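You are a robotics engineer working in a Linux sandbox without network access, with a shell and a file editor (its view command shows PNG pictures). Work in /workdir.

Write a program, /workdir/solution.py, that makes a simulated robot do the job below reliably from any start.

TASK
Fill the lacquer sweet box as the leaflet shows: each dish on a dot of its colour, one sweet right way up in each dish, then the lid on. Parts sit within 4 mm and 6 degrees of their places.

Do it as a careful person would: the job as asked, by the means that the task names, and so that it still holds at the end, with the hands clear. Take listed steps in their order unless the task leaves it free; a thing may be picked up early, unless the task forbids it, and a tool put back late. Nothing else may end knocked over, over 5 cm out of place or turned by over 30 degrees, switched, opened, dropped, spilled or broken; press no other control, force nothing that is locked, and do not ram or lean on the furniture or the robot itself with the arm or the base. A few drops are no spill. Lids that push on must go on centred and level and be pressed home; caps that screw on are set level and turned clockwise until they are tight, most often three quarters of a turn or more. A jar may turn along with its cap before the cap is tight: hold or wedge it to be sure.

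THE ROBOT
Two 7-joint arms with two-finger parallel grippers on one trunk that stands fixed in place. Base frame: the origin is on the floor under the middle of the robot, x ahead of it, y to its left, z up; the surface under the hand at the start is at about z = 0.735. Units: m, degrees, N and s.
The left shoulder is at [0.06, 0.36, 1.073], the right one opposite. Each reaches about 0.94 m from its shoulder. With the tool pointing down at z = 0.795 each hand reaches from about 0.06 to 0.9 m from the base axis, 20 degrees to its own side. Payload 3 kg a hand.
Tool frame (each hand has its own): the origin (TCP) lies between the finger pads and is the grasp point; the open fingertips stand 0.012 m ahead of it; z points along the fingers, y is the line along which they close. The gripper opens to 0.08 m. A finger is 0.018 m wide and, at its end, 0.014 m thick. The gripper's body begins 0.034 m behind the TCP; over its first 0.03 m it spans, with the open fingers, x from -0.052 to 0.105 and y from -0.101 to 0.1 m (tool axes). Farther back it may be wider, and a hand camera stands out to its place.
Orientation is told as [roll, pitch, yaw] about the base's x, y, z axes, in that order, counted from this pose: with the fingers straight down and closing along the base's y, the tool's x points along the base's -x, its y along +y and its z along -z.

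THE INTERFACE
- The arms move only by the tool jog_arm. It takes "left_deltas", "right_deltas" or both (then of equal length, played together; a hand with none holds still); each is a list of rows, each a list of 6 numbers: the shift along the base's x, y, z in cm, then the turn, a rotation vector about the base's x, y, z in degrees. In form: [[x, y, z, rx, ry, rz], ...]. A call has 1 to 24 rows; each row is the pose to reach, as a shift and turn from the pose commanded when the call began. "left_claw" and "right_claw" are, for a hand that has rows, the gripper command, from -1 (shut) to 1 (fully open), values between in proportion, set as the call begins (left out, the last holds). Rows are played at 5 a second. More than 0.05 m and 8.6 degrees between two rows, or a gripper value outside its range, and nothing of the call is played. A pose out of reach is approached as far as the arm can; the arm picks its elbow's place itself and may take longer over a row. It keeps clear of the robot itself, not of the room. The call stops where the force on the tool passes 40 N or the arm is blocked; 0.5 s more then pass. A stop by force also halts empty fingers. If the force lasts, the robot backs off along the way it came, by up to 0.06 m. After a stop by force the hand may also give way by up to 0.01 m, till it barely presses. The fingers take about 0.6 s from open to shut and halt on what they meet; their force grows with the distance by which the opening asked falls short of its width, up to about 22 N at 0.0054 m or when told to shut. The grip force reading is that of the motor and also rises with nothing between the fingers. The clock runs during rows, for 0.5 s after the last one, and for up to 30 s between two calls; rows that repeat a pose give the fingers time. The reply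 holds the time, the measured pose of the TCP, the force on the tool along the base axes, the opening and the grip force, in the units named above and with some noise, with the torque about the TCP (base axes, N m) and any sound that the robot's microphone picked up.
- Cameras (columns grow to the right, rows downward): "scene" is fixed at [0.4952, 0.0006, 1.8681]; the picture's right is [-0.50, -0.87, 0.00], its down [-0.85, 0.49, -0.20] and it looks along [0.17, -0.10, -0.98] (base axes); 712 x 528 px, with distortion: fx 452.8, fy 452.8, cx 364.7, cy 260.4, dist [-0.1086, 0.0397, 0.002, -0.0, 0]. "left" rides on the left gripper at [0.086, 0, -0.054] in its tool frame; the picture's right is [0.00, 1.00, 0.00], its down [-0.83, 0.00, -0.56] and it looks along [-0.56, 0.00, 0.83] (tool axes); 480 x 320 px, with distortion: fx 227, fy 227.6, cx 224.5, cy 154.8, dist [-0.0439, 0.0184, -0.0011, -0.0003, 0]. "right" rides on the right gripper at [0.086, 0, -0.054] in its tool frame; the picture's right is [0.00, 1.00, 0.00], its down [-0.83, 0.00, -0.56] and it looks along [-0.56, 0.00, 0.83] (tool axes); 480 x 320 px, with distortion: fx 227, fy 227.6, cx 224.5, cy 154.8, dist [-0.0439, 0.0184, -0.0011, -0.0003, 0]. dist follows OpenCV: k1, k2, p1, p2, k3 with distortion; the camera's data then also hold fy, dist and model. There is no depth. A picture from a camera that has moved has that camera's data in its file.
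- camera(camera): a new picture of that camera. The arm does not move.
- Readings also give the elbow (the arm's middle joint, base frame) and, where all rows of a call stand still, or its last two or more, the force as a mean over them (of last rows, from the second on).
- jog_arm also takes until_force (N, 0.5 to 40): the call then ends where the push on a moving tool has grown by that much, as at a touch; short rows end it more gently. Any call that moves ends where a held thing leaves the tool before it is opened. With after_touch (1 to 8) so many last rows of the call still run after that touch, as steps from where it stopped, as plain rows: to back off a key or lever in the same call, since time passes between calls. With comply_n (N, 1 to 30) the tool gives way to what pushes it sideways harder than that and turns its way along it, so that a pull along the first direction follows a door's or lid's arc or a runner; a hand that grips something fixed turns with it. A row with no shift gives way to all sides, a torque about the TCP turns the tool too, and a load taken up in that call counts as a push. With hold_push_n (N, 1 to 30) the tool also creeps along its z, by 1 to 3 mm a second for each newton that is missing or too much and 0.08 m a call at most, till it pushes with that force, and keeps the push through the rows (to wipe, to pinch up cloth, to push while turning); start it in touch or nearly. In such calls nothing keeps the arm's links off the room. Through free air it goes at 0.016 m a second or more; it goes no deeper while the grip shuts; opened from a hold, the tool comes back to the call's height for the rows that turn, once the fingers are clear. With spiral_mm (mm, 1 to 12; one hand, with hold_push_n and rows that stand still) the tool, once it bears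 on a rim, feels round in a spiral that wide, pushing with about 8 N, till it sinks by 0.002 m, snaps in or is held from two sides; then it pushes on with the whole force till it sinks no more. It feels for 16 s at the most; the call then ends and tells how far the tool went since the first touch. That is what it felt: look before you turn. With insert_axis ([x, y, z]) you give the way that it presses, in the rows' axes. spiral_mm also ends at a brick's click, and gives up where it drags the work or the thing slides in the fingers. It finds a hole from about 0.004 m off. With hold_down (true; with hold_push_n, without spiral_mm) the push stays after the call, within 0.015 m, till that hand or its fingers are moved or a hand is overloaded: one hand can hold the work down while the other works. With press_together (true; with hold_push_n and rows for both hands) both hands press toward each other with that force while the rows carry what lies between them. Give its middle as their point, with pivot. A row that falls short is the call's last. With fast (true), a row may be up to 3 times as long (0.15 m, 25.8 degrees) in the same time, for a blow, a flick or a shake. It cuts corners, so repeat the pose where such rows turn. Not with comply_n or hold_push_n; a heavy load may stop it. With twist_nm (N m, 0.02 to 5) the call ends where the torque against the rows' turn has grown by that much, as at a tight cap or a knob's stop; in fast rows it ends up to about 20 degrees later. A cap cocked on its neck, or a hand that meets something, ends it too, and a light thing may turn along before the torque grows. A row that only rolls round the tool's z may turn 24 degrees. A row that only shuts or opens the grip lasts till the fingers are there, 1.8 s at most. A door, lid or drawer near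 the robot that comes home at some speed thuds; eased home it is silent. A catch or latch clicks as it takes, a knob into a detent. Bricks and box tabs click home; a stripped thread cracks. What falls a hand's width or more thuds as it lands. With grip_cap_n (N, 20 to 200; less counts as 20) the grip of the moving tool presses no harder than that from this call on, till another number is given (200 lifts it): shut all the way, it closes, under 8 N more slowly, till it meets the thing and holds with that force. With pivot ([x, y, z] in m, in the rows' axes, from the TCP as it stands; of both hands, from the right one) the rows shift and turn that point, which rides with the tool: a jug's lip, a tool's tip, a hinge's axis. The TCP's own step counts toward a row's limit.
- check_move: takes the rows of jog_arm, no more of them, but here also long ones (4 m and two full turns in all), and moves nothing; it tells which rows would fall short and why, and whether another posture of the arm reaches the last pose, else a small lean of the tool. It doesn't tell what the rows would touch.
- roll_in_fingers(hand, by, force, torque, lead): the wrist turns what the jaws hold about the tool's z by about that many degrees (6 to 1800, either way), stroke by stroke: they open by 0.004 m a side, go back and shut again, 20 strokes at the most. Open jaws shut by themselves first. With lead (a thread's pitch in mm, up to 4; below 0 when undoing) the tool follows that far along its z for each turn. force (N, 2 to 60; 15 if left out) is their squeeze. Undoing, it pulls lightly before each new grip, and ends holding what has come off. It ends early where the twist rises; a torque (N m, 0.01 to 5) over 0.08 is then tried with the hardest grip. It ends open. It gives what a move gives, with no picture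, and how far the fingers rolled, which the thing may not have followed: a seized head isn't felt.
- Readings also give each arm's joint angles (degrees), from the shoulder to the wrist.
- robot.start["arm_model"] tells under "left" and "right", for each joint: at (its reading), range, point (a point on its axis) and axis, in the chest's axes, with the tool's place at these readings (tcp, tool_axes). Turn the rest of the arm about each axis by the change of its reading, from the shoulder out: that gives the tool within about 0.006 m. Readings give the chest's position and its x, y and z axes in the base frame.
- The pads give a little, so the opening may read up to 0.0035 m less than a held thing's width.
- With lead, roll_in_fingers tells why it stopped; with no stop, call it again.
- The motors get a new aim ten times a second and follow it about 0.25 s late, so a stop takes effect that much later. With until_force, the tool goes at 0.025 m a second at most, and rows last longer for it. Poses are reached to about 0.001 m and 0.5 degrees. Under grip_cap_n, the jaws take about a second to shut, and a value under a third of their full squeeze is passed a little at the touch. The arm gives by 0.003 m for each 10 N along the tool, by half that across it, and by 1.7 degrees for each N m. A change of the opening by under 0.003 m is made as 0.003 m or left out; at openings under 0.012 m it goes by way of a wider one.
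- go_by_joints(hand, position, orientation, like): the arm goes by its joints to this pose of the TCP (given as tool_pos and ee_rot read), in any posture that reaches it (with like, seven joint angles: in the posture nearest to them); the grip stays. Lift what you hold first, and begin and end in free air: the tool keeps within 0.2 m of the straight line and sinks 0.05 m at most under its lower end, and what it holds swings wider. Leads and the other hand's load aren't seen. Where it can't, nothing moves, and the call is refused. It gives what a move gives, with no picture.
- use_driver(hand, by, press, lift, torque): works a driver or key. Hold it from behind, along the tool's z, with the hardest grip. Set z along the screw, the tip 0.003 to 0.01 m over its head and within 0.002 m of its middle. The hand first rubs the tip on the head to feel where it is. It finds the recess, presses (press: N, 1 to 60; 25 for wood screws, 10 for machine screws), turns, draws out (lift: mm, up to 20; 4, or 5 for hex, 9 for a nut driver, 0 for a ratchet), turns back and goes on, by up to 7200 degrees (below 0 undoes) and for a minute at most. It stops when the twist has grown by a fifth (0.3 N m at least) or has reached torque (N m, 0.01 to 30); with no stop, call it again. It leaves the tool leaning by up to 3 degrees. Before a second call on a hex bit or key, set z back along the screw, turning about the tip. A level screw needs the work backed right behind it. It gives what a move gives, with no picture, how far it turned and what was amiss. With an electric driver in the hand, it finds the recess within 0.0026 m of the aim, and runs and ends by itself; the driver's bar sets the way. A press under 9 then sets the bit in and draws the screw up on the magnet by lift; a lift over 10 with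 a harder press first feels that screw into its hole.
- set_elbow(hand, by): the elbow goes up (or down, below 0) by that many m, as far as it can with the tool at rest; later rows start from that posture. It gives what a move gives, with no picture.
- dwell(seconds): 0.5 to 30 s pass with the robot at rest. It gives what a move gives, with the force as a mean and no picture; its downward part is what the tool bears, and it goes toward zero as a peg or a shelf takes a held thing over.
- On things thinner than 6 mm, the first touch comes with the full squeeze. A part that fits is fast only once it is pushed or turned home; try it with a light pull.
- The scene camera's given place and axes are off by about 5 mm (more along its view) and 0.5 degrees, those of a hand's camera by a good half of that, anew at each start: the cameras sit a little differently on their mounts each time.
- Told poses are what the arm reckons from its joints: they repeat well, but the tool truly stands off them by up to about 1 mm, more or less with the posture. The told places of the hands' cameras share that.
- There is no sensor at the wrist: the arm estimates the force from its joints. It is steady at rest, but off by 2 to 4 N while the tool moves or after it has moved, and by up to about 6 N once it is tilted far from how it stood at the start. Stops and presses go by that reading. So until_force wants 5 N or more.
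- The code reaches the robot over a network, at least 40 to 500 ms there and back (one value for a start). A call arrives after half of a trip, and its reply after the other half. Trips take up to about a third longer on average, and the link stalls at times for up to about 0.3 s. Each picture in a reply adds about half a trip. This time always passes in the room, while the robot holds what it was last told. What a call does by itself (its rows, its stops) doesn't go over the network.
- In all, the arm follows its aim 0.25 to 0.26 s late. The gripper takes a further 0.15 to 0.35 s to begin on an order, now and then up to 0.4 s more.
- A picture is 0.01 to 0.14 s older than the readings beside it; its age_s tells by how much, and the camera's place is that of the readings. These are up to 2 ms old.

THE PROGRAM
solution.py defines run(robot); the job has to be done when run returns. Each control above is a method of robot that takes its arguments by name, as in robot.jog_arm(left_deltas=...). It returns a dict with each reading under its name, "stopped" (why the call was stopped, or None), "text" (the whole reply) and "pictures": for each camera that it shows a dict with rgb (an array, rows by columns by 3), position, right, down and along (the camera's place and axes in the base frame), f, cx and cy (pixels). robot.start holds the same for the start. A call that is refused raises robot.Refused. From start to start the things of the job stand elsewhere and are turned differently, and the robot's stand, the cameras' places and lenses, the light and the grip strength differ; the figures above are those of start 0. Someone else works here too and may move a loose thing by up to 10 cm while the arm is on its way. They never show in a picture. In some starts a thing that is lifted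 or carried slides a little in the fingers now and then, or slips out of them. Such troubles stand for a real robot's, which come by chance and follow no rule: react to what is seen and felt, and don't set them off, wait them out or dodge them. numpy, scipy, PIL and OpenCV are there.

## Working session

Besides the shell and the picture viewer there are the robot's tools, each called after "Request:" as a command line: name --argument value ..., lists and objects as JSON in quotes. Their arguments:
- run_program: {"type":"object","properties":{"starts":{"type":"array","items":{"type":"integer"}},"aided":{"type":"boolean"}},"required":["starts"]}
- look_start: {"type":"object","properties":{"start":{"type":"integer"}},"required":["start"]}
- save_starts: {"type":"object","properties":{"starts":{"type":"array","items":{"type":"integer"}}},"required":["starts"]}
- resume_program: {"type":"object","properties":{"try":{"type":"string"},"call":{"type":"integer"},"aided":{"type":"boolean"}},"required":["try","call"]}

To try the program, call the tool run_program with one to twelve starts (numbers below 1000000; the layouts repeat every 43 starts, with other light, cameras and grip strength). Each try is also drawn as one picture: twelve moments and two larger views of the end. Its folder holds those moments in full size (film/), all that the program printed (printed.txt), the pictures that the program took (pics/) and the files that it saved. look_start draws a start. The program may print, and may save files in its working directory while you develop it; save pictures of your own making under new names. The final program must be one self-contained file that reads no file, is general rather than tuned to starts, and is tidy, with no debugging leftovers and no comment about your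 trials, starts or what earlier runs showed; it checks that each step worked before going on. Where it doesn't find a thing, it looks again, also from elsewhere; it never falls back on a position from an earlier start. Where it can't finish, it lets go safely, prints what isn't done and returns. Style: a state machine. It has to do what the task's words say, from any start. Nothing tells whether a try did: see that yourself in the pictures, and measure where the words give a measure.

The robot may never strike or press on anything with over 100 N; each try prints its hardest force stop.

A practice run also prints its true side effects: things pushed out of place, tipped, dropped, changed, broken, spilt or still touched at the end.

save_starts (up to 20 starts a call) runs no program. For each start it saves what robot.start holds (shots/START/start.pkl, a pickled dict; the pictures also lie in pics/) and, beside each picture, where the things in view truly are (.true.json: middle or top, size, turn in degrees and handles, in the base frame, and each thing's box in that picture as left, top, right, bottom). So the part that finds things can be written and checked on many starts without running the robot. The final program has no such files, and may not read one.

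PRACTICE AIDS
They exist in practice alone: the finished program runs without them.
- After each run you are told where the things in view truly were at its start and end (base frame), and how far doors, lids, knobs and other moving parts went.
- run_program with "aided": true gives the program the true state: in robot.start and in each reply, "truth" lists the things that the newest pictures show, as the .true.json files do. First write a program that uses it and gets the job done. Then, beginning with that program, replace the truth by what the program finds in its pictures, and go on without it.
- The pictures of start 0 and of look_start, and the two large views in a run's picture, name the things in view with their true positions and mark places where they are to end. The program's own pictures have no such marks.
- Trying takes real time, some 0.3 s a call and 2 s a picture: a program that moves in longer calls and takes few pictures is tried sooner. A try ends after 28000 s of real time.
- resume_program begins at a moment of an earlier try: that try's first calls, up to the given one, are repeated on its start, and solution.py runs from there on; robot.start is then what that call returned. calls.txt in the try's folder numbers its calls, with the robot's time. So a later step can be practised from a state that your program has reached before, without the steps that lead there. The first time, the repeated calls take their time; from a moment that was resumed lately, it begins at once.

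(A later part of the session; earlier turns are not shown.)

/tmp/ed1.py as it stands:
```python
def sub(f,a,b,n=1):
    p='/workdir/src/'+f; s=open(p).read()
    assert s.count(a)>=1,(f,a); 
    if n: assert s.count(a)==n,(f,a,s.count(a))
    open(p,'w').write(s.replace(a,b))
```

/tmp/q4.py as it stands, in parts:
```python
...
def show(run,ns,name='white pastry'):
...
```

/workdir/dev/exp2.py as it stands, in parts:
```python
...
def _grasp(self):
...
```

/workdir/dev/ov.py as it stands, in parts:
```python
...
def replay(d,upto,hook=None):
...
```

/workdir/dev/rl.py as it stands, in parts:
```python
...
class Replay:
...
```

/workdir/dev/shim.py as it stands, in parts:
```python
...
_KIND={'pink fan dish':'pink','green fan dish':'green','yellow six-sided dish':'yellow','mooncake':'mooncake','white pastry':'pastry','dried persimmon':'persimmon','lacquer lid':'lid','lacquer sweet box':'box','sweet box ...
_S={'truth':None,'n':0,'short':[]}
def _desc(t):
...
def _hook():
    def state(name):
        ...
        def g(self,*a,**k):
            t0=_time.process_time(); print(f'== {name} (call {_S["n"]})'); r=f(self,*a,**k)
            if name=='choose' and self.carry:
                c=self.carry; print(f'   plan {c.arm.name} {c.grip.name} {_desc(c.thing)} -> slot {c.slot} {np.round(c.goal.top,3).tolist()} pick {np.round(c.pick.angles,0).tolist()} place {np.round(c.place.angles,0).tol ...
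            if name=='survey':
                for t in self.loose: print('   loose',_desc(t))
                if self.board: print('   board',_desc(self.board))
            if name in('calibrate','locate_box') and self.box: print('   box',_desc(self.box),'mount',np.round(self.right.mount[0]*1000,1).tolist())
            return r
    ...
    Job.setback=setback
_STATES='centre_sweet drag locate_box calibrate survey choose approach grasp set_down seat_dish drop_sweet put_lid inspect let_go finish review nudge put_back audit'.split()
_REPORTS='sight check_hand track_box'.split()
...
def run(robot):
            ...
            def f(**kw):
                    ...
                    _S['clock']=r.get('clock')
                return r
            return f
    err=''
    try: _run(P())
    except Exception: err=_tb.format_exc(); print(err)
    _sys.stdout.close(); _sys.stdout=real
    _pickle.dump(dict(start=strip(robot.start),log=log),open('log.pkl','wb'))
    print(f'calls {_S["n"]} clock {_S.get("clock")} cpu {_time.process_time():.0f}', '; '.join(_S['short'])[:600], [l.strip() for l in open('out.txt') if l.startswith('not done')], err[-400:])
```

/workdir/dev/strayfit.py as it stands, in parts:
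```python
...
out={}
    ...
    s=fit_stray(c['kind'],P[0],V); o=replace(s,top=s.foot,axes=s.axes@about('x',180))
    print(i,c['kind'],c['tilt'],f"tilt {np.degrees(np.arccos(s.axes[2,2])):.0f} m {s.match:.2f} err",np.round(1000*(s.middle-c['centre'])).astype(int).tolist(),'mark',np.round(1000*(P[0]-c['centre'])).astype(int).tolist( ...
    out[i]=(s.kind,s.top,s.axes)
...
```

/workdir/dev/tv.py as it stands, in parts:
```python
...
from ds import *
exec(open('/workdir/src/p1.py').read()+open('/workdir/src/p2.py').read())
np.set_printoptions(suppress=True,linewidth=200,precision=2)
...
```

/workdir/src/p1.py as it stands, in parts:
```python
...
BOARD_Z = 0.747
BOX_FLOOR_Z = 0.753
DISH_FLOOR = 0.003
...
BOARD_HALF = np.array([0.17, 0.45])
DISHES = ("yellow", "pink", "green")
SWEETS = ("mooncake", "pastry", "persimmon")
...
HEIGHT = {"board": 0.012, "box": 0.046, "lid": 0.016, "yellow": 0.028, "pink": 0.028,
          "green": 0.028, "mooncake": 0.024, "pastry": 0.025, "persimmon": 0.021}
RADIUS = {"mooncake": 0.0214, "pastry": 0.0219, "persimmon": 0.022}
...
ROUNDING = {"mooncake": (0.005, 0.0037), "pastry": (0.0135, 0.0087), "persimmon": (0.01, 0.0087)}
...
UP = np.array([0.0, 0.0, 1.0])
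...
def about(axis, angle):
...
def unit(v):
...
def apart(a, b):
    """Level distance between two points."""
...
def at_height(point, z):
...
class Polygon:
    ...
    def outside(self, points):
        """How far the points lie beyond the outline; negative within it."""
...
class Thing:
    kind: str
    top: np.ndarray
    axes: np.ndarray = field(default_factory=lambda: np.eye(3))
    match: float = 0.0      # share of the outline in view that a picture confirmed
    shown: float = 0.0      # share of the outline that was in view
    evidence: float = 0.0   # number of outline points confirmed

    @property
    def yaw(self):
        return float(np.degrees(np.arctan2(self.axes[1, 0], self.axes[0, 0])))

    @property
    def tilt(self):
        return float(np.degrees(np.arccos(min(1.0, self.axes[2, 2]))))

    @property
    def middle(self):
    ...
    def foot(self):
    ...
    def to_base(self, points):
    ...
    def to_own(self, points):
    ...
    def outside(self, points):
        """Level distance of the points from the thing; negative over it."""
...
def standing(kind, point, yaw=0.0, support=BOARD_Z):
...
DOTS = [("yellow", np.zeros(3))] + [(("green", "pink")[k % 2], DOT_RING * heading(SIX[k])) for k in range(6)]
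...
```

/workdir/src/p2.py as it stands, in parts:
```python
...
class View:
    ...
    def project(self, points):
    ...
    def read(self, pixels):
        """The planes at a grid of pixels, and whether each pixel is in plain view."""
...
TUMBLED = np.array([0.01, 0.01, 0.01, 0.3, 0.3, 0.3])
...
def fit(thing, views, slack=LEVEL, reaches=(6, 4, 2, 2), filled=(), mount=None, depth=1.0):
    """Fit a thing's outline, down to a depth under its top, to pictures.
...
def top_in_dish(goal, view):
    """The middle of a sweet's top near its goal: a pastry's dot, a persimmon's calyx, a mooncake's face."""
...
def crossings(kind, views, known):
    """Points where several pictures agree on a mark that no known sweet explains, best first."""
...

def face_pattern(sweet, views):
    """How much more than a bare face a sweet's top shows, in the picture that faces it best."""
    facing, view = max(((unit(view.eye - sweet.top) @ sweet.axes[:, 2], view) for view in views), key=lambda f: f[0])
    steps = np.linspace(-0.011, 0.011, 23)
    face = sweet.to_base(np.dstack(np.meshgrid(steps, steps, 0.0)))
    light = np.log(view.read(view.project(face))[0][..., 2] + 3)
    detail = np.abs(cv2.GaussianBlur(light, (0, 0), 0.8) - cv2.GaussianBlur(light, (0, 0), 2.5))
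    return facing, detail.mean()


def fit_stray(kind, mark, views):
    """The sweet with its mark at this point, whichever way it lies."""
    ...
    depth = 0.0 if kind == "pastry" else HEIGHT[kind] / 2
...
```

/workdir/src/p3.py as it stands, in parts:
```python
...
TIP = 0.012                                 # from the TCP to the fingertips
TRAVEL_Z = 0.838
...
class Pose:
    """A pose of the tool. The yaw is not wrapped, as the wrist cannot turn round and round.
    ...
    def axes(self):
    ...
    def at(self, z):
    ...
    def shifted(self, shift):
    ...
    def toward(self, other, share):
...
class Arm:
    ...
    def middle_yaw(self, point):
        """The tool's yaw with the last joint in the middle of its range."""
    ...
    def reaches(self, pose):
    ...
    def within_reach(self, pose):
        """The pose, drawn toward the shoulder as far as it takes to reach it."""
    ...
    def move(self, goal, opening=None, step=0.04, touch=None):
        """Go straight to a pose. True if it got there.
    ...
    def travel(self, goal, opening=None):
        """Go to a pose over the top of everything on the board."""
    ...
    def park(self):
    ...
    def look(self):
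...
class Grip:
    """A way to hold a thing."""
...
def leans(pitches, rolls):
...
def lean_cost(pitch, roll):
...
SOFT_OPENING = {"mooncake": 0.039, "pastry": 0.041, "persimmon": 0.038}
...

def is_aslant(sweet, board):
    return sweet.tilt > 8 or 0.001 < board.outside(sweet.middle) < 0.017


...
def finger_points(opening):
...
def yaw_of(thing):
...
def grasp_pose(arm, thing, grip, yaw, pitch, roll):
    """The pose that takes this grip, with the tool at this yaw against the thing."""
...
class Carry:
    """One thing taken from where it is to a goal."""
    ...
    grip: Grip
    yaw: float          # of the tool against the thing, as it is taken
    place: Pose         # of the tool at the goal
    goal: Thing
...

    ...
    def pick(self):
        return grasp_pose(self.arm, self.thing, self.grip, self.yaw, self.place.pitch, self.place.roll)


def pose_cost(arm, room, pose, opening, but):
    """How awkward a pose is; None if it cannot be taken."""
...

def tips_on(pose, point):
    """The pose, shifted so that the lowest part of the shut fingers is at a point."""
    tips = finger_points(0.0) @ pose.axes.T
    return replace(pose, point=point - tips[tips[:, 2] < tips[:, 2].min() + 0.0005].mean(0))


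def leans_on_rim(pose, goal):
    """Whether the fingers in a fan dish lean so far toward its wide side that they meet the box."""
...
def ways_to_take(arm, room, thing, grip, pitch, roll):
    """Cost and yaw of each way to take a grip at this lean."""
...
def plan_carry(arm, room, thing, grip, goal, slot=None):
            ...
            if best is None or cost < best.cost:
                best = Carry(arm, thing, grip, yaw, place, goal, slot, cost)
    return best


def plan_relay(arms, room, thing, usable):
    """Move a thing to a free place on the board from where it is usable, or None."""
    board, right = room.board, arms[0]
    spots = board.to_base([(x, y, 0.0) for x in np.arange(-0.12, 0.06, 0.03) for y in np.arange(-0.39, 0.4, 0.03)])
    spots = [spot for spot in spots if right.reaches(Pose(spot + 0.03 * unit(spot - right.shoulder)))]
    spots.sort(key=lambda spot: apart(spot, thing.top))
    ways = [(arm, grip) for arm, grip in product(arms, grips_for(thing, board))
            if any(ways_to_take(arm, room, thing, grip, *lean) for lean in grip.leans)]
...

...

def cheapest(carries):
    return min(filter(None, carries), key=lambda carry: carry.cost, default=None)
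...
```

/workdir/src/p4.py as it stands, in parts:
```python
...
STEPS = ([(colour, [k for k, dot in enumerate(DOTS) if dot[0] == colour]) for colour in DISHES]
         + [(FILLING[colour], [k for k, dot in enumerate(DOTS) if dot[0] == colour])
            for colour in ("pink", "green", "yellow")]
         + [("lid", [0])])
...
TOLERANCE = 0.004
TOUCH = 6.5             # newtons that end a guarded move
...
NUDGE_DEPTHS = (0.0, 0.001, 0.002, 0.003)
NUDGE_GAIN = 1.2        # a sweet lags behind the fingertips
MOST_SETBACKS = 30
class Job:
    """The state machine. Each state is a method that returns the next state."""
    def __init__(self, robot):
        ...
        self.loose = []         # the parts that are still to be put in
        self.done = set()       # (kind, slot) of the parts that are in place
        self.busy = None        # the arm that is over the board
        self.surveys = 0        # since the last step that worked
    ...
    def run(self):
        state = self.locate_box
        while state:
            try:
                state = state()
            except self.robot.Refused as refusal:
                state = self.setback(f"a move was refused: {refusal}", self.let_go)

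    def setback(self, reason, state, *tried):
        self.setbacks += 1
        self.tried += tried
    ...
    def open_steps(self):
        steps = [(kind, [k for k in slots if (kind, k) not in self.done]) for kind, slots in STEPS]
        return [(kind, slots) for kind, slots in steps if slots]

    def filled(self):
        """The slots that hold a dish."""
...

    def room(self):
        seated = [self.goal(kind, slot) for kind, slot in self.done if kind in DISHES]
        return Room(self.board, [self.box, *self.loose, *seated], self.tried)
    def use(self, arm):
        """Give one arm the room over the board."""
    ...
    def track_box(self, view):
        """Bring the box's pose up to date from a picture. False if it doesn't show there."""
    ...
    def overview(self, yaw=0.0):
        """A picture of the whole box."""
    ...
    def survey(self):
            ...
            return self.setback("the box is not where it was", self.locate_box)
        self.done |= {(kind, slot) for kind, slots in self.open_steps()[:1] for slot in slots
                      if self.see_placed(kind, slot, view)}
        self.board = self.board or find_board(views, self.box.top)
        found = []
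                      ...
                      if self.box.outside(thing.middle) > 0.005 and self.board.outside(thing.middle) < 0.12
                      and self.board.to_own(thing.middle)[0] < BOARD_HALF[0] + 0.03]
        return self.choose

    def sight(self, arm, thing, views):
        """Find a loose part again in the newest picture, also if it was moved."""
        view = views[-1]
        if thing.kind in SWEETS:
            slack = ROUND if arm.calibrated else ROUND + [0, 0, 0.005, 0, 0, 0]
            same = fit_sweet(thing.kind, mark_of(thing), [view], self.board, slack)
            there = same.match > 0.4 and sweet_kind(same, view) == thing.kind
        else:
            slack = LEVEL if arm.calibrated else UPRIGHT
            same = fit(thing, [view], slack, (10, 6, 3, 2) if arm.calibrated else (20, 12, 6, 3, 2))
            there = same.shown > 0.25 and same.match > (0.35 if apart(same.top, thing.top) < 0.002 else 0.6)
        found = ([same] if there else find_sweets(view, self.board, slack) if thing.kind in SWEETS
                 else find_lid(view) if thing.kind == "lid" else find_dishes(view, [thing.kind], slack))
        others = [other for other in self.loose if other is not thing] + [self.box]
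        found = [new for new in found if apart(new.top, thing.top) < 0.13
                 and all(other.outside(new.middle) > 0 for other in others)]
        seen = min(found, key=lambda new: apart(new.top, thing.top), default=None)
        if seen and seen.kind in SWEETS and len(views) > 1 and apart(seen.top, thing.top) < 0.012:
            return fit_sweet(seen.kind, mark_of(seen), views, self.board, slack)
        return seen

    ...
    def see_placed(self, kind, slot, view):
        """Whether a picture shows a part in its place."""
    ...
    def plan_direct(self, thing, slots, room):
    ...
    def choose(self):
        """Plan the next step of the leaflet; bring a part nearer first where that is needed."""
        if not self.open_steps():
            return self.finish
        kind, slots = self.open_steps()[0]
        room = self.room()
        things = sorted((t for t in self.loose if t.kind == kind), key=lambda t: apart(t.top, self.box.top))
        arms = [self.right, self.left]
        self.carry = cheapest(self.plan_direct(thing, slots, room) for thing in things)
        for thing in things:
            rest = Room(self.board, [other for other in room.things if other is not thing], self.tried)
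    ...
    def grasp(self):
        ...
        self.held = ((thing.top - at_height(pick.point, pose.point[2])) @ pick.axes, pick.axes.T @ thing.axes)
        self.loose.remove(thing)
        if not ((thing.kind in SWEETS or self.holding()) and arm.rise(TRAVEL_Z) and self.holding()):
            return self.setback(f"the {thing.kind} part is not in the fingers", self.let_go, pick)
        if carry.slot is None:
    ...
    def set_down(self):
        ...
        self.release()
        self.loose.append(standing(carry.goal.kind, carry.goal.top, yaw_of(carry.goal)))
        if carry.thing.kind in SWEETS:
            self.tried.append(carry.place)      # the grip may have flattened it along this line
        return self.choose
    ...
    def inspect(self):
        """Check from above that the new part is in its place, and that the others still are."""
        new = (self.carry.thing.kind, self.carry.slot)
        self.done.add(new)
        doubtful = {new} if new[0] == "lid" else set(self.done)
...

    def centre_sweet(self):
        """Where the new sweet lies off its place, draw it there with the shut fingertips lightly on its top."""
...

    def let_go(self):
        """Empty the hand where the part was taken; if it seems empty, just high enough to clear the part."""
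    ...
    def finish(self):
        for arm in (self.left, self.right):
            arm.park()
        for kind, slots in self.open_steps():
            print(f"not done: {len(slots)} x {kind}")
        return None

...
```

```bash
cd /workdir; python - <<'EOF'
exec(open('/tmp/ed1.py').read())
s=open('src/p2.py').read()
s=s[:s.index('def face_pattern')]+'''def pattern(sweet, views):
    """Positive where a sweet's top shows a pattern, negative where it is bare, zero where it doesn't show."""
    axis = sweet.axes[:, 2]
    view = max(views, key=lambda view: unit(view.eye - sweet.top) @ axis)
    upslope = unit(UP - axis[2] * axis + [1e-6, 0, 0])
    grid = np.dstack(np.meshgrid(np.arange(-4, 12), np.arange(-11, 12))) / 1000
    light = np.log(view.read(view.project(sweet.top + grid @ [upslope, np.cross(axis, upslope)]))[0][..., 2] + 3)
    detail = np.abs(cv2.GaussianBlur(light, (0, 0), 0.8) - cv2.GaussianBlur(light, (0, 0), 2.5)).mean()
    return (detail - 0.024) * (unit(view.eye - sweet.top) @ axis > 0.25)


def fit_fallen(kind, mark, views):
    """The sweet with its mark at this point, whichever way it lies."""
    tilts = [np.eye(3)] + [about("z", yaw) @ about("y", tilt) for tilt in (45, 85) for yaw in range(0, 360, 30)]
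    depth = 0.0 if kind == "pastry" else HEIGHT[kind] / 2
    fits = [fit(Thing(kind, mark + depth * axes[:, 2], axes), views, TUMBLED, (10, 6, 4, 3, 2)) for axes in tilts]
    sweet = max(fits, key=lambda sweet: sweet.evidence)
    flipped = replace(sweet, top=sweet.foot, axes=sweet.axes @ about("x", 180))
    return sweet if kind == "pastry" or pattern(sweet, views) > pattern(flipped, views) else flipped
'''
open('src/p2.py','w').write(s)
sub('p1.py','''    evidence: float = 0.0   # number of outline points confirmed
''','''    evidence: float = 0.0   # number of outline points confirmed
    fallen: bool = False    # a sweet that has come to lie amiss
''')
sub('p1.py','np.arccos(min(1.0, self.axes[2, 2]))','np.arccos(np.clip(self.axes[2, 2], -1.0, 1.0))')
sub('p3.py','''def is_aslant(sweet, board):''','''def grips_on_fallen(sweet):
    """Grips at several heights: across a fallen sweet's rim, or by its faces where it stands on edge."""
    kind, axis = sweet.kind, sweet.axes[:, 2]
    facing = np.degrees(np.arctan2(axis[1], axis[0]))
    yaws = np.arange(0, 360, 20.0) if abs(axis[2]) > 0.96 else facing + np.array([0, 20, -20, 180, 160, 200])
    half_height = np.hypot(RADIUS[kind] * np.hypot(axis[0], axis[1]), HEIGHT[kind] / 2 * axis[2])
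    for rise in np.arange(-0.003, 0.42 * half_height, 0.001):
        offset = sweet.middle - sweet.top + (rise + TIP - 0.002) * UP
        closed = SOFT_OPENING[kind] * np.sqrt(1 - (max(rise, 0.0) / half_height) ** 2)
        yield Grip("around", offset, tuple(yaws), 0.054, closed, (0.0, 0.05), leans((10, 20), ()))
        if abs(axis[2]) < 0.3:
            yield Grip("faces", offset, (facing + 90, facing - 90), 0.034, HEIGHT[kind] - 0.003, (0.0, 0.05),
                       leans((10,), ()))


def is_aslant(sweet, board):''')
sub('p3.py','''    yaw: float          # of the tool against the thing, as it is taken
''','''    angles: tuple       # yaw, pitch and roll of the tool against the thing, as it is taken
''')
sub('p3.py','self.grip, self.yaw, self.place.pitch, self.place.roll)','self.grip, *self.angles)')
sub('p3.py','best = Carry(arm, thing, grip, yaw, place, goal, slot, cost)','best = Carry(arm, thing, grip, (yaw, pitch, roll), place, goal, slot, cost)')
sub('p3.py','''    board, right = room.board, arms[0]
    spots = board.to_base([(x, y, 0.0) for x in np.arange(-0.12, 0.06, 0.03) for y in np.arange(-0.39, 0.4, 0.03)])
    spots = [spot for spot in spots if right.reaches(Pose(spot + 0.03 * unit(spot - right.shoulder)))]
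    spots.sort(key=lambda spot: apart(spot, thing.top))
''','''    board, right = room.board, arms[0]
    spots = sorted(spots_for(right, board), key=lambda spot: apart(spot, thing.top))
''')
sub('p3.py','''def plan_relay(arms''','''def spots_for(arm, board):
    """Places on the board that an arm reaches with ease."""
    spots = board.to_base([(x, y, 0.0) for x in np.arange(-0.12, 0.06, 0.03) for y in np.arange(-0.39, 0.4, 0.03)])
    return [spot for spot in spots if arm.reaches(Pose(spot + 0.03 * unit(spot - arm.shoulder)))]


def plan_relay(arms''')
sub('p3.py','''def cheapest(carries):''','''def plan_righting(arm, room, sweet):
    """Take a fallen sweet to the roomiest place on the board and tip it toward level on the way, or None."""
    others = [thing for thing in room.things if thing is not sweet]
    spot = max(spots_for(arm, room.board), key=lambda spot: (
        min(0.12, *(other.outside(spot) for other in others)) + min(0.07, -room.board.outside(spot))
        - 0.1 * apart(spot, sweet.top)))
    options = []
    for grip in grips_on_fallen(sweet):
        for lean in grip.leans:
            for cost, yaw in ways_to_take(arm, room, sweet, grip, *lean):
                pick = grasp_pose(arm, sweet, grip, yaw, *lean)
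                for pitch in range(-50, 40, 10):
                    tilt = replace(sweet, axes=Pose(spot, 0, pitch).axes @ pick.axes.T @ sweet.axes).tilt
                    effort = cost + 4000 * pick.point[2] + 0.2 * abs(pitch) + 0.3 * lean_cost(*lean)
                    options.append((effort + 0.4 * max(tilt, 10), grip, (yaw, *lean), pick, pitch, np.radians(tilt)))
    rounding = ROUNDING[sweet.kind][1]
    for _, grip, angles, pick, pitch, tilt in sorted(options, key=lambda option: option[0])[:200]:
        height = rounding + ((RADIUS[sweet.kind] - rounding) * np.sin(tilt)
                             + (HEIGHT[sweet.kind] / 2 - rounding) * abs(np.cos(tilt)))
        carries = []
        for yaw in arm.middle_yaw(spot) + np.arange(-150, 151, 30):
            place = Pose(at_height(spot, BOARD_Z + height), yaw, pitch)
            place = place.shifted(place.axes @ pick.axes.T @ (pick.point - sweet.middle))
            cost = pose_cost(arm, room, place, grip.approach, [sweet])
            # the wrist has little room to lean the fingers toward the shoulder
            if cost is not None and place.axes[:, 2] @ unit((arm.shoulder - spot) * [1, 1, 0]) < 0.2:
                carries.append(Carry(arm, sweet, grip, angles, place, standing(sweet.kind, spot), None, cost))
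        if carries:
            return cheapest(carries)
    return None


def plan_nudge(arm, room, point):
    """The least awkward pose with the lowest part of the shut fingers at a point, or None."""
    options = []
    for pitch, yaw in product((0, 10, -10, 20, -20), arm.middle_yaw(point) + np.arange(-150, 151, 15)):
        tips = finger_points(0.0) @ Pose(point, yaw, pitch).axes.T
        pose = Pose(point - tips[tips[:, 2] < tips[:, 2].min() + 0.0005].mean(0), yaw, pitch)
        cost = pose_cost(arm, room, pose, 0.0, [thing for thing in room.things if thing.kind in DISHES])
        if cost is not None:
            options.append((cost + lean_cost(pitch, 0), pose))
    return min(options, key=lambda option: option[0], default=(0, None))[1]


def cheapest(carries):''')
sub('p3.py','''def tips_on(pose, point):
    """The pose, shifted so that the lowest part of the shut fingers is at a point."""
    tips = finger_points(0.0) @ pose.axes.T
    return replace(pose, point=point - tips[tips[:, 2] < tips[:, 2].min() + 0.0005].mean(0))


''','')

# ---- the job
sub('p4.py','''        self.done = set()       # (kind, slot) of the parts that are in place
''','''        self.leads = []         # points where a fallen sweet may lie
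        self.steps = {kind: list(slots) for kind, slots in STEPS}
        self.done = set()       # (kind, slot) of the parts that are in place
        self.newest = None      # the last of them
''')
sub('p4.py','for kind, slots in STEPS]\n        return','for kind, slots in self.steps.items()]\n        return')
sub('p4.py','''        self.done |= {(kind, slot) for kind, slots in self.open_steps()[:1] for slot in slots
                      if self.see_placed(kind, slot, view)}
''','''        kind, slots = self.open_steps()[0]
        if kind not in SWEETS:
            self.done |= {(kind, slot) for slot in slots if self.see_placed(kind, slot, view)}
''')
sub('p4.py','''                      and self.board.to_own(thing.middle)[0] < BOARD_HALF[0] + 0.03]
        return self.choose
''','''                      and self.board.to_own(thing.middle)[0] < BOARD_HALF[0] + 0.03]
        self.leads = crossings(kind, views, self.sweets())[:3] if kind in SWEETS else []
        return self.choose

    def search(self):
        """Look from all round at a place where a fallen sweet may lie, and find how it lies."""
        arm, lead, views = self.use(self.right), self.leads.pop(0), []
        kind = self.open_steps()[0][0]
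        for yaw in arm.middle_yaw(lead) + np.array([-135, -45, 45, 135]):
            arm.travel(arm.within_reach(Pose(at_height(lead, 0.86), yaw)), 0.08)
            views.append(arm.look())
        marks = [mark for mark in crossings(kind, views, self.sweets()) if apart(mark, lead) < 0.06]
        sweet = marks and fit_fallen(kind, marks[0], views)
        if not sweet or sweet.match < 0.45:
            return self.choose
        slot = self.dish_under(sweet)
        if slot is not None and sweet.tilt < 12:
            self.adopt(kind, slot)
            return self.inspect
        sweet.fallen = sweet.tilt > 12 or sweet.foot[2] > BOARD_Z + 0.006
        self.loose.append(sweet if sweet.fallen else standing(kind, sweet.middle, support=sweet.foot[2]))
        return self.choose
''')
sub('p4.py','''    def room(self):
''','''    def sweets(self):
        return [thing for thing in self.loose + [self.goal(*part) for part in self.done] if thing.kind in SWEETS]

    def dish_under(self, sweet):
        """The slot of the empty dish that a fallen sweet has sunk into, or None."""
        slots = [slot for kind, slots in self.open_steps() if kind in SWEETS for slot in slots
                 if self.goal(DOTS[slot][0], slot).outside(sweet.middle) < 0]
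        return slots[0] if slots and sweet.hull()[:, 2].min() < BOX_FLOOR_Z + DISH_FLOOR + 0.006 else None

    def adopt(self, kind, slot):
        """Leave a fallen sweet in its dish; if that was meant for another kind, the two change places."""
        self.newest = (kind, slot)
        if slot not in self.steps[kind]:
            spare = next(k for k in self.steps[kind] if (kind, k) not in self.done)
            for other in SWEETS:
                self.steps[other] = [{slot: spare, spare: slot}.get(k, k) for k in self.steps[other]]
            print(f"a {kind} fell into a {DOTS[slot][0]} dish and cannot be taken out; it stays there")

    def room(self):
''')
sub('p4.py','''        view = views[-1]
        if thing.kind in SWEETS:
            slack''','''        view = views[-1]
        if thing.fallen:
            return thing if fit(thing, [view], TUMBLED / 10, (3, 2)).match > 0.35 else None
        if thing.kind in SWEETS:
            slack''')
sub('p4.py','''        arms = [self.right, self.left]
        self.carry = cheapest(self.plan_direct(thing, slots, room) for thing in things)
''','''        if len(things) < len(slots) and self.leads:
            return self.search
        for sweet in (thing for thing in things if thing.fallen):
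            slot = self.dish_under(sweet) if sweet.tilt < 65 else None
            self.carry = None if slot in slots else plan_righting(self.right, room, sweet)
            if self.carry:
                return self.approach
            if slot is not None:
                return self.press_flat
            return self.setback(f"a fallen {kind} cannot be taken", self.survey if self.surveys < 3 else self.finish)
        arms = [self.right, self.left]
        self.carry = cheapest(self.plan_direct(thing, slots, room) for thing in things)
''')
sub('p4.py','''        self.loose.append(standing(carry.goal.kind, carry.goal.top, yaw_of(carry.goal)))
        if carry.thing.kind in SWEETS:
''','''        if carry.thing.fallen:
            self.leads = [carry.goal.middle]
            return self.setback(f"a fallen {carry.thing.kind} had to be picked up", self.search)
        self.loose.append(standing(carry.goal.kind, carry.goal.top, yaw_of(carry.goal)))
        if carry.thing.kind in SWEETS:
''')
sub('p4.py','''        self.loose.remove(thing)
        if not''','''        self.loose.remove(thing)
        self.newest = (thing.kind, carry.slot)
        if not''')
sub('p4.py','''        new = (self.carry.thing.kind, self.carry.slot)
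''','''        new = self.newest
''')
s=open('src/p4.py').read()
a=s.index('    def centre_sweet'); b=s.index('    def let_go')
s=s[:a]+'''    def nudge(self, point, shift):
        """Set the shut fingertips lightly on a point of a sweet and draw it along."""
        arm = self.right
        pose = plan_nudge(arm, self.room(), point)
        if pose and arm.travel(pose.shifted(0.03 * UP), 0.0):
            if arm.move(pose.shifted(0.008 * UP), step=0.004, touch=TOUCH):
                arm.move(pose, step=0.002, touch=TOUCH)
            arm.move(arm.pose.shifted(shift), step=0.001, touch=2 * TOUCH)

    def centre_sweet(self):
        """Where the new sweet lies off its place, draw it there."""
        for press in (*NUDGE_DEPTHS, None):
            view = self.overview()
            if not self.track_box(view):
                return self.setback("the box is not where it was", self.locate_box)
            goal = self.goal(*self.newest)
            top = top_in_dish(goal, view)
            off = apart(top, goal.top)
            if off < 0.6 * TOLERANCE or press is None:
                break
            self.nudge(top - press * UP, NUDGE_GAIN * (goal.top - top))
        if off > TOLERANCE:
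            print(f"not done: a {goal.kind} lies {1000 * off:.0f} mm off the middle of its dish")
        return self.choose

    def press_flat(self):
        """Draw a sweet that leans in a dish away from the wall, so that it sinks to the floor."""
        sweet = next(thing for thing in self.loose if thing.fallen)
        goal = self.goal(sweet.kind, self.dish_under(sweet))
        self.loose.remove(sweet)
        hull = sweet.hull()
        crest = at_height(hull[hull[:, 2].argmax()], hull[:, 2].max() - 0.007)
        self.nudge(crest, at_height(goal.middle - sweet.middle, goal.top[2] + 0.002 - crest[2]))
        self.leads = [goal.middle]
        return self.setback(f"a fallen {sweet.kind} leaned in a dish", self.search)

'''+s[b:]
open('src/p4.py','w').write(s)
sub('../dev/shim.py',"_STATES='centre_sweet","_STATES='search press_flat centre_sweet")
sub('../dev/shim.py',"            if name=='survey':","            if name=='search': print('   fallen',[_desc(t) for t in self.loose if t.fallen])\n            if name=='survey': print('   leads',np.round(self.leads,3).tolist())\n            if name=='survey' and _S['n']<60:")
sub('../dev/shim.py',"if name=='choose' and self.carry:","if name=='choose' and self.carry and r==self.approach:")
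EOF
./build.sh; cd dev; sed -i 's/fit_stray/fit_fallen/; s/np.round(face_pattern(s,V),3).tolist(),np.round(face_pattern(o,V),3).tolist()/round(pattern(s,V),3),round(pattern(o,V),3)/' strayfit.py
python - <<'EOF'
s=open('strayfit.py').read()
s=s.replace("    out[i]=","""    box=Thing('box',*c['box']); board=Thing('board',*c['board']); r=Replay(L,0); j=Job(r); j.box,j.board=box,board; j.done={(DOTS[k][0],k) for k in range(7)}; j.loose=[s]; t0=time.time()
    p=plan_righting(j.right,j.room(),s)
    print(i,c['kind'],c['tilt'],'      slot',j.dish_under(s),p and (p.grip.name,round(p.grip.closed,4),'dz',round(1000*(p.pick.point[2]-TIP-s.middle[2])),np.round(p.pick.angles).tolist(),np.round(p.place.angles).tolist(),np.round(p.place.point,2).tolist(),round(replace(s,axes=p.place.axes@p.pick.axes.T@s.axes).tilt)),f'{time.time()-t0:.1f}s')
    out[i]=""")
open('strayfit.py','w').write(s)
EOF
(python strayfit.py 0 > /tmp/s0.txt 2>&1 & python strayfit.py 1 > /tmp/s1.txt 2>&1; wait); cat /tmp/s0.txt /tmp/s1.txt | sed 's/mark \[[^]]*\]//; s/np.float64//g; s/\.0,/,/g' | sort -s -k2,2 -k3,3n -k1,1n | grep -v "no mark"
```

```text
1735 solution.py
7 mooncake 23 tilt 19 m 0.88 err [0, 0, 0]  0.015 0.0 1.1s
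7 mooncake 23       slot None ('around', (0.039), 'dz', -5, [57, -0, 0.0], [47, 10, 0.0], [0.58, -0.34, 0.77], 9) 0.3s
28 mooncake 23 tilt 24 m 0.79 err [0, 1, 1]  0.004 0.0 1.2s
28 mooncake 23       slot None ('around', (0.039), 'dz', -5, [75, -0, 0.0], [53, 10, 0.0], [0.53, -0.29, 0.77], 14) 0.3s
46 mooncake 58 tilt 55 m 0.73 err [0, 0, -1]  0.006 0.0 1.1s
46 mooncake 58       slot 4 None 0.3s
2 mooncake 74 tilt 73 m 0.67 err [-1, -1, 2]  0.016 0.0 1.2s
2 mooncake 74       slot None None 0.5s
0 mooncake 90 tilt 92 m 0.77 err [0, -1, 2]  0.0 -0.013 1.3s
0 mooncake 90       slot 3 ('around', (0.0379), 'dz', 3, [100, -0, 0.0], [23, 30, 0.0], [0.62, 0.08, 0.78], 64) 0.4s
12 mooncake 90 tilt 91 m 0.80 err [2, 1, 1]  0.048 -0.014 1.2s
12 mooncake 90       slot 4 ('around', (0.0379), 'dz', 3, [-14, -0, 0.0], [115, -50, 0.0], [0.57, 0.09, 0.78], 41) 0.4s
13 mooncake 90 tilt 89 m 0.79 err [1, 2, 1]  0.005 0.0 1.2s
13 mooncake 90       slot None ('around', (0.039), 'dz', -5, [59, -0, 0.0], [77, -50, 0.0], [0.58, -0.34, 0.77], 39) 0.3s
20 mooncake 90 tilt 88 m 0.84 err [0, 1, 1]  0.021 0.0 1.2s
20 mooncake 90       slot None ('around', (0.039), 'dz', -5, [56, 10, 0.0], [83, -50, 0.0], [0.58, -0.28, 0.77], 28) 0.4s
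23 mooncake 90 tilt 91 m 0.72 err [0, 1, 1]  0.059 -0.008 1.1s
23 mooncake 90       slot 0 ('around', (0.0379), 'dz', 3, [156, -0, 0.0], [143, -50, 0.0], [0.52, -0.28, 0.78], 41) 0.5s
26 mooncake 90 tilt 90 m 0.89 err [0, 0, 0]  0.0 -0.013 1.1s
26 mooncake 90       slot 2 ('around', (0.0374), 'dz', 4, [68, -0, 0.0], [31, 30, 0.0], [0.52, 0.13, 0.78], 60) 0.4s
34 mooncake 90 tilt 90 m 0.87 err [-1, -1, 1]  0.0 -0.007 1.1s
34 mooncake 90       slot 2 ('around', (0.0374), 'dz', 4, [70, -0, 0.0], [45, 30, 0.0], [0.66, -0.02, 0.78], 60) 0.4s
38 mooncake 90 tilt 76 m 0.69 err [1, -2, 4]  0.054 -0.0 1.2s
38 mooncake 90       slot 0 ('around', (0.0386), 'dz', 1, [103, -0, 0.0], [72, -50, 0.0], [0.58, -0.38, 0.77], 26) 0.6s
40 mooncake 90 tilt 88 m 0.92 err [1, 1, 1]  0.03 -0.0 1.2s
40 mooncake 90       slot None ('around', (0.039), 'dz', -5, [67, 20, 0.0], [72, -50, 0.0], [0.58, -0.38, 0.77], 18) 0.5s
21 mooncake 124 tilt 121 m 0.80 err [0, 0, 1]  0.0 -0.013 1.2s
21 mooncake 124       slot 2 None 0.3s
35 mooncake 180 tilt 162 m 0.76 err [0, 0, 4]  -0.0 -0.006 1.2s
35 mooncake 180       slot 3 None 0.3s
8 pastry 21 tilt 21 m 0.93 err [0, 0, 0]  0.024 -0.0 1.3s
8 pastry 21       slot None ('around', (0.0401), 'dz', 1, [0, -0, 0.0], [41, 10, 0.0], [0.67, -0.4, 0.77], 11) 0.3s
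15 pastry 22 tilt 22 m 0.94 err [-1, 0, 0]  0.027 -0.0 1.3s
15 pastry 22       slot None ('around', (0.041), 'dz', -5, [0, -0, 0.0], [53, 10, 0.0], [0.58, -0.29, 0.77], 12) 0.4s
41 pastry 28 tilt 27 m 0.88 err [1, 0, 0]  0.018 0.0 1.3s
41 pastry 28       slot 5 None 0.2s
29 pastry 30 tilt 31 m 0.93 err [0, 0, 0]  0.015 -0.0 1.3s
29 pastry 30       slot None ('around', (0.041), 'dz', -5, [94, -0, 0.0], [53, 20, 0.0], [0.53, -0.29, 0.77], 11) 0.4s
43 pastry 47 tilt 47 m 0.94 err [0, 0, 0]  0.03 -0.0 1.4s
43 pastry 47       slot 4 None 0.4s
33 pastry 53 tilt 53 m 0.86 err [-1, 0, 0]  0.029 0.0 1.3s
33 pastry 53       slot 4 ('around', (0.0389), 'dz', 4, [12, -0, 0.0], [44, 30, 0.0], [0.57, -0.08, 0.78], 23) 0.4s
9 pastry 55 tilt 55 m 0.83 err [0, 0, 0]  0.022 0.0 1.3s
9 pastry 55       slot 5 ('around', (0.0382), 'dz', 5, [47, -0, 0.0], [47, 30, 0.0], [0.57, -0.35, 0.78], 25) 0.3s
18 pastry 56 tilt 56 m 0.88 err [0, 0, 0]  0.029 -0.0 1.2s
18 pastry 56       slot 6 None 0.4s
31 pastry 56 tilt 56 m 0.92 err [0, -1, 1]  0.026 0.0 1.2s
31 pastry 56       slot 6 ('around', (0.039), 'dz', 4, [-60, -0, 0.0], [61, -50, 0.0], [0.58, -0.48, 0.77], 6) 0.4s
1 pastry 60 tilt 60 m 0.79 err [0, 0, 1]  0.018 -0.0 1.3s
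1 pastry 60       slot 4 ('around', (0.0391), 'dz', 4, [59, 10, -0.0], [113, -40, 0.0], [0.62, 0.09, 0.77], 10) 0.3s
27 persimmon 25 tilt 22 m 0.83 err [0, 1, 0]  0.057 -0.0 1.1s
27 persimmon 25       slot 4 None 0.3s
30 persimmon 42 tilt 41 m 0.74 err [-1, -1, 0]  0.051 0.0 1.1s
30 persimmon 42       slot 0 None 0.3s
10 persimmon 106 tilt 108 m 0.81 err [1, 1, 2]  0.0 -0.001 1.1s
10 persimmon 106       slot 6 ('around', (0.0364), 'dz', 4, [-63, -0, 0.0], [71, -50, 0.0], [0.67, -0.39, 0.78], 61) 0.3s
22 persimmon 127 tilt 127 m 0.82 err [0, 1, 2]  0.0 -0.014 1.2s
22 persimmon 127       slot 3 ('around', (0.036), 'dz', 4, [-56, -0, 0.0], [118, -50, 0.0], [0.57, 0.14, 0.78], 77) 0.3s
4 persimmon 180 tilt 179 m 0.80 err [1, 1, 5]  0.0 -0.014 1.2s
4 persimmon 180       slot 0 None 0.7s
```

```bash
cd /workdir; python - <<'EOF'
exec(open('/tmp/ed1.py').read())
sub('p2.py','(detail - 0.024)','(detail - 0.022)')
sub('p3.py','''                    options.append((effort + 0.4 * max(tilt, 10), grip, (yaw, *lean), pick, pitch, np.radians(tilt)))
''','''                    effort += 0.4 * max(tilt, 10) + max(tilt - 45, 0)
                    options.append((effort, grip, (yaw, *lean), pick, pitch, np.radians(tilt)))
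''')
sub('p4.py','''        state = self.locate_box
        while state:
            try:
                state = state()
            except self.robot.Refused as refusal:
                state = self.setback(f"a move was refused: {refusal}", self.let_go)
''','''        state = self.locate_box
        while state and self.setbacks < MOST_SETBACKS + 3:
            try:
                state = state()
            except self.robot.Refused as refusal:
                state = self.setback(f"a move was refused: {refusal}", self.let_go)
        for kind, slots in self.open_steps():
            print(f"not done: {len(slots)} x {kind}")
''')
sub('p4.py','''            arm.park()
        for kind, slots in self.open_steps():
            print(f"not done: {len(slots)} x {kind}")
        return None''','''            arm.park()
        return None''')
sub('p4.py','''    def filled(self):''','''    def next_step(self):
        return next(iter(self.open_steps()), (None, []))

    def filled(self):''')
sub('p4.py','''        kind, slots = self.open_steps()[0]
        if kind not in SWEETS:''','''        kind, slots = self.next_step()
        if kind not in SWEETS:''')
sub('p4.py','''        kind = self.open_steps()[0][0]
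''','''        kind = self.next_step()[0]
''')
sub('p4.py','''        if not self.open_steps():
            return self.finish
        kind, slots = self.open_steps()[0]
''','''        kind, slots = self.next_step()
        if not slots:
            return self.finish
''')
s=open('src/p4.py').read()
a=s.index('        hull = sweet.hull()\n        crest'); b=s.index('        self.leads = [goal.middle]\n        return self.setback(f"a fallen {sweet.kind} leaned')
s=s[:a]+'''        downhill, tilt, reach = unit(sweet.axes[:, 2] * [1, 1, 0]), np.radians(sweet.tilt), RADIUS[sweet.kind] - 0.008
        crest = sweet.middle + (0.006 - reach * np.cos(tilt)) * downhill + (0.01 + reach * np.sin(tilt)) * UP
        self.nudge(crest, goal.top + (0.006 - reach) * downhill + 0.002 * UP - crest)
'''+s[b:]
s=s.replace('"""Draw a sweet that leans in a dish away from the wall, so that it sinks to the floor."""','"""Ease down the high side of a sweet that leans in a dish, so that its foot slides out."""')
open('src/p4.py','w').write(s)
EOF
cat > dev/stress.py <<'EOF'


_rng=np.random.default_rng(); _grasp=Job.grasp; _S['turn']=set()
def grasp(self):
    c=self.carry; t=c.thing; r=_grasp(self)
    if t.kind not in SWEETS or r!=self.drop_sweet or len(self.done) in _S['turn']: return r
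    _S['turn'].add(len(self.done)); self.setbacks=0
    arm=c.arm; goal=c.place.at(TRAVEL_Z); d=apart(goal.point,arm.pose.point)
    pose=arm.pose.toward(goal,max(0,1-_rng.uniform(0.005,0.075)/d))
    arm.move(pose); arm.grip(0.06); arm.grip(c.grip.closed); arm.look()
    q=[q for q in _S['truth'] if _KIND.get(q['name'])==t.kind and all(apart(q['centre'],s.middle)>0.006 for s in self.sweets())]
    print('DROP',t.kind,[(np.round(self.box.to_own(x['centre'])[:2],3).tolist(),x['centre'][2],x['tilt']) for x in q if apart(x['centre'],pose.point)<0.12],'call',_S['n'])
    return r
Job.grasp=grasp
EOF
cat src/p[1-9].py dev/shim.py dev/stress.py > solution.py; sed -i 's/; .; .\.join/XX/' /dev/null; sed -i "s/'; '.join(_S\['short'\])\[:600\]/len(_S['short'])/" dev/shim.py; cat src/p[1-9].py dev/shim.py dev/stress.py > solution.py; python -c "import ast;ast.parse(open('/workdir/solution.py').read())"; cd dev; python - <<'EOF'
from ov import *
import io,contextlib
# smoke test of the new states on a replayed run
with contextlib.redirect_stdout(io.StringIO()) as f: j,r,L=replay('039_start9',30)
print(f.getvalue()[-200:])
j.board=Thing('board',np.array([0.69,-0.23,0.747])); j.done={(DOTS[k][0],k) for k in range(7)}
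for k in range(7):
    p=plan_nudge(j.right,j.room(),j.goal('mooncake',k).top); print(k,p and (np.round(p.angles),np.round(p.point-j.goal('mooncake',k).top,4)))
j.box.top[:2]=[0.8,-0.13]; j.board.top[:2]=[0.74,-0.13]
for k in range(7):
    p=plan_nudge(j.right,j.room(),j.goal('persimmon',k).top-0.003*UP); print(k,p and (np.round(p.angles)))
j.adopt('mooncake',1); print(j.steps)
EOF
```

```text
stop 

0 (array([56.,  0.,  0.]), array([0.  , 0.  , 0.01]))
1 (array([25.,  0.,  0.]), array([0.  , 0.  , 0.01]))
2 (array([60.,  0.,  0.]), array([0.  , 0.  , 0.01]))
3 (array([61.,  0.,  0.]), array([0.  , 0.  , 0.01]))
4 (array([57.,  0.,  0.]), array([0.  , 0.  , 0.01]))
5 (array([51.,  0.,  0.]), array([0.  , 0.  , 0.01]))
6 (array([51.,  0.,  0.]), array([0.  , 0.  , 0.01]))
0 [62.  0.  0.]
1 [166. -20.   0.]
2 [155. -20.   0.]
3 [67.  0.  0.]
4 [64.  0.  0.]
5 [59.  0.  0.]
6 [57.  0.  0.]
a mooncake fell into a green dish and cannot be taken out; it stays there
{'yellow': [0], 'pink': [2, 4, 6], 'green': [1, 3, 5], 'mooncake': [1, 4, 6], 'pastry': [2, 3, 5], 'persimmon': [0], 'lid': [0]}sed: couldn't edit /dev/null: not a regular file
```

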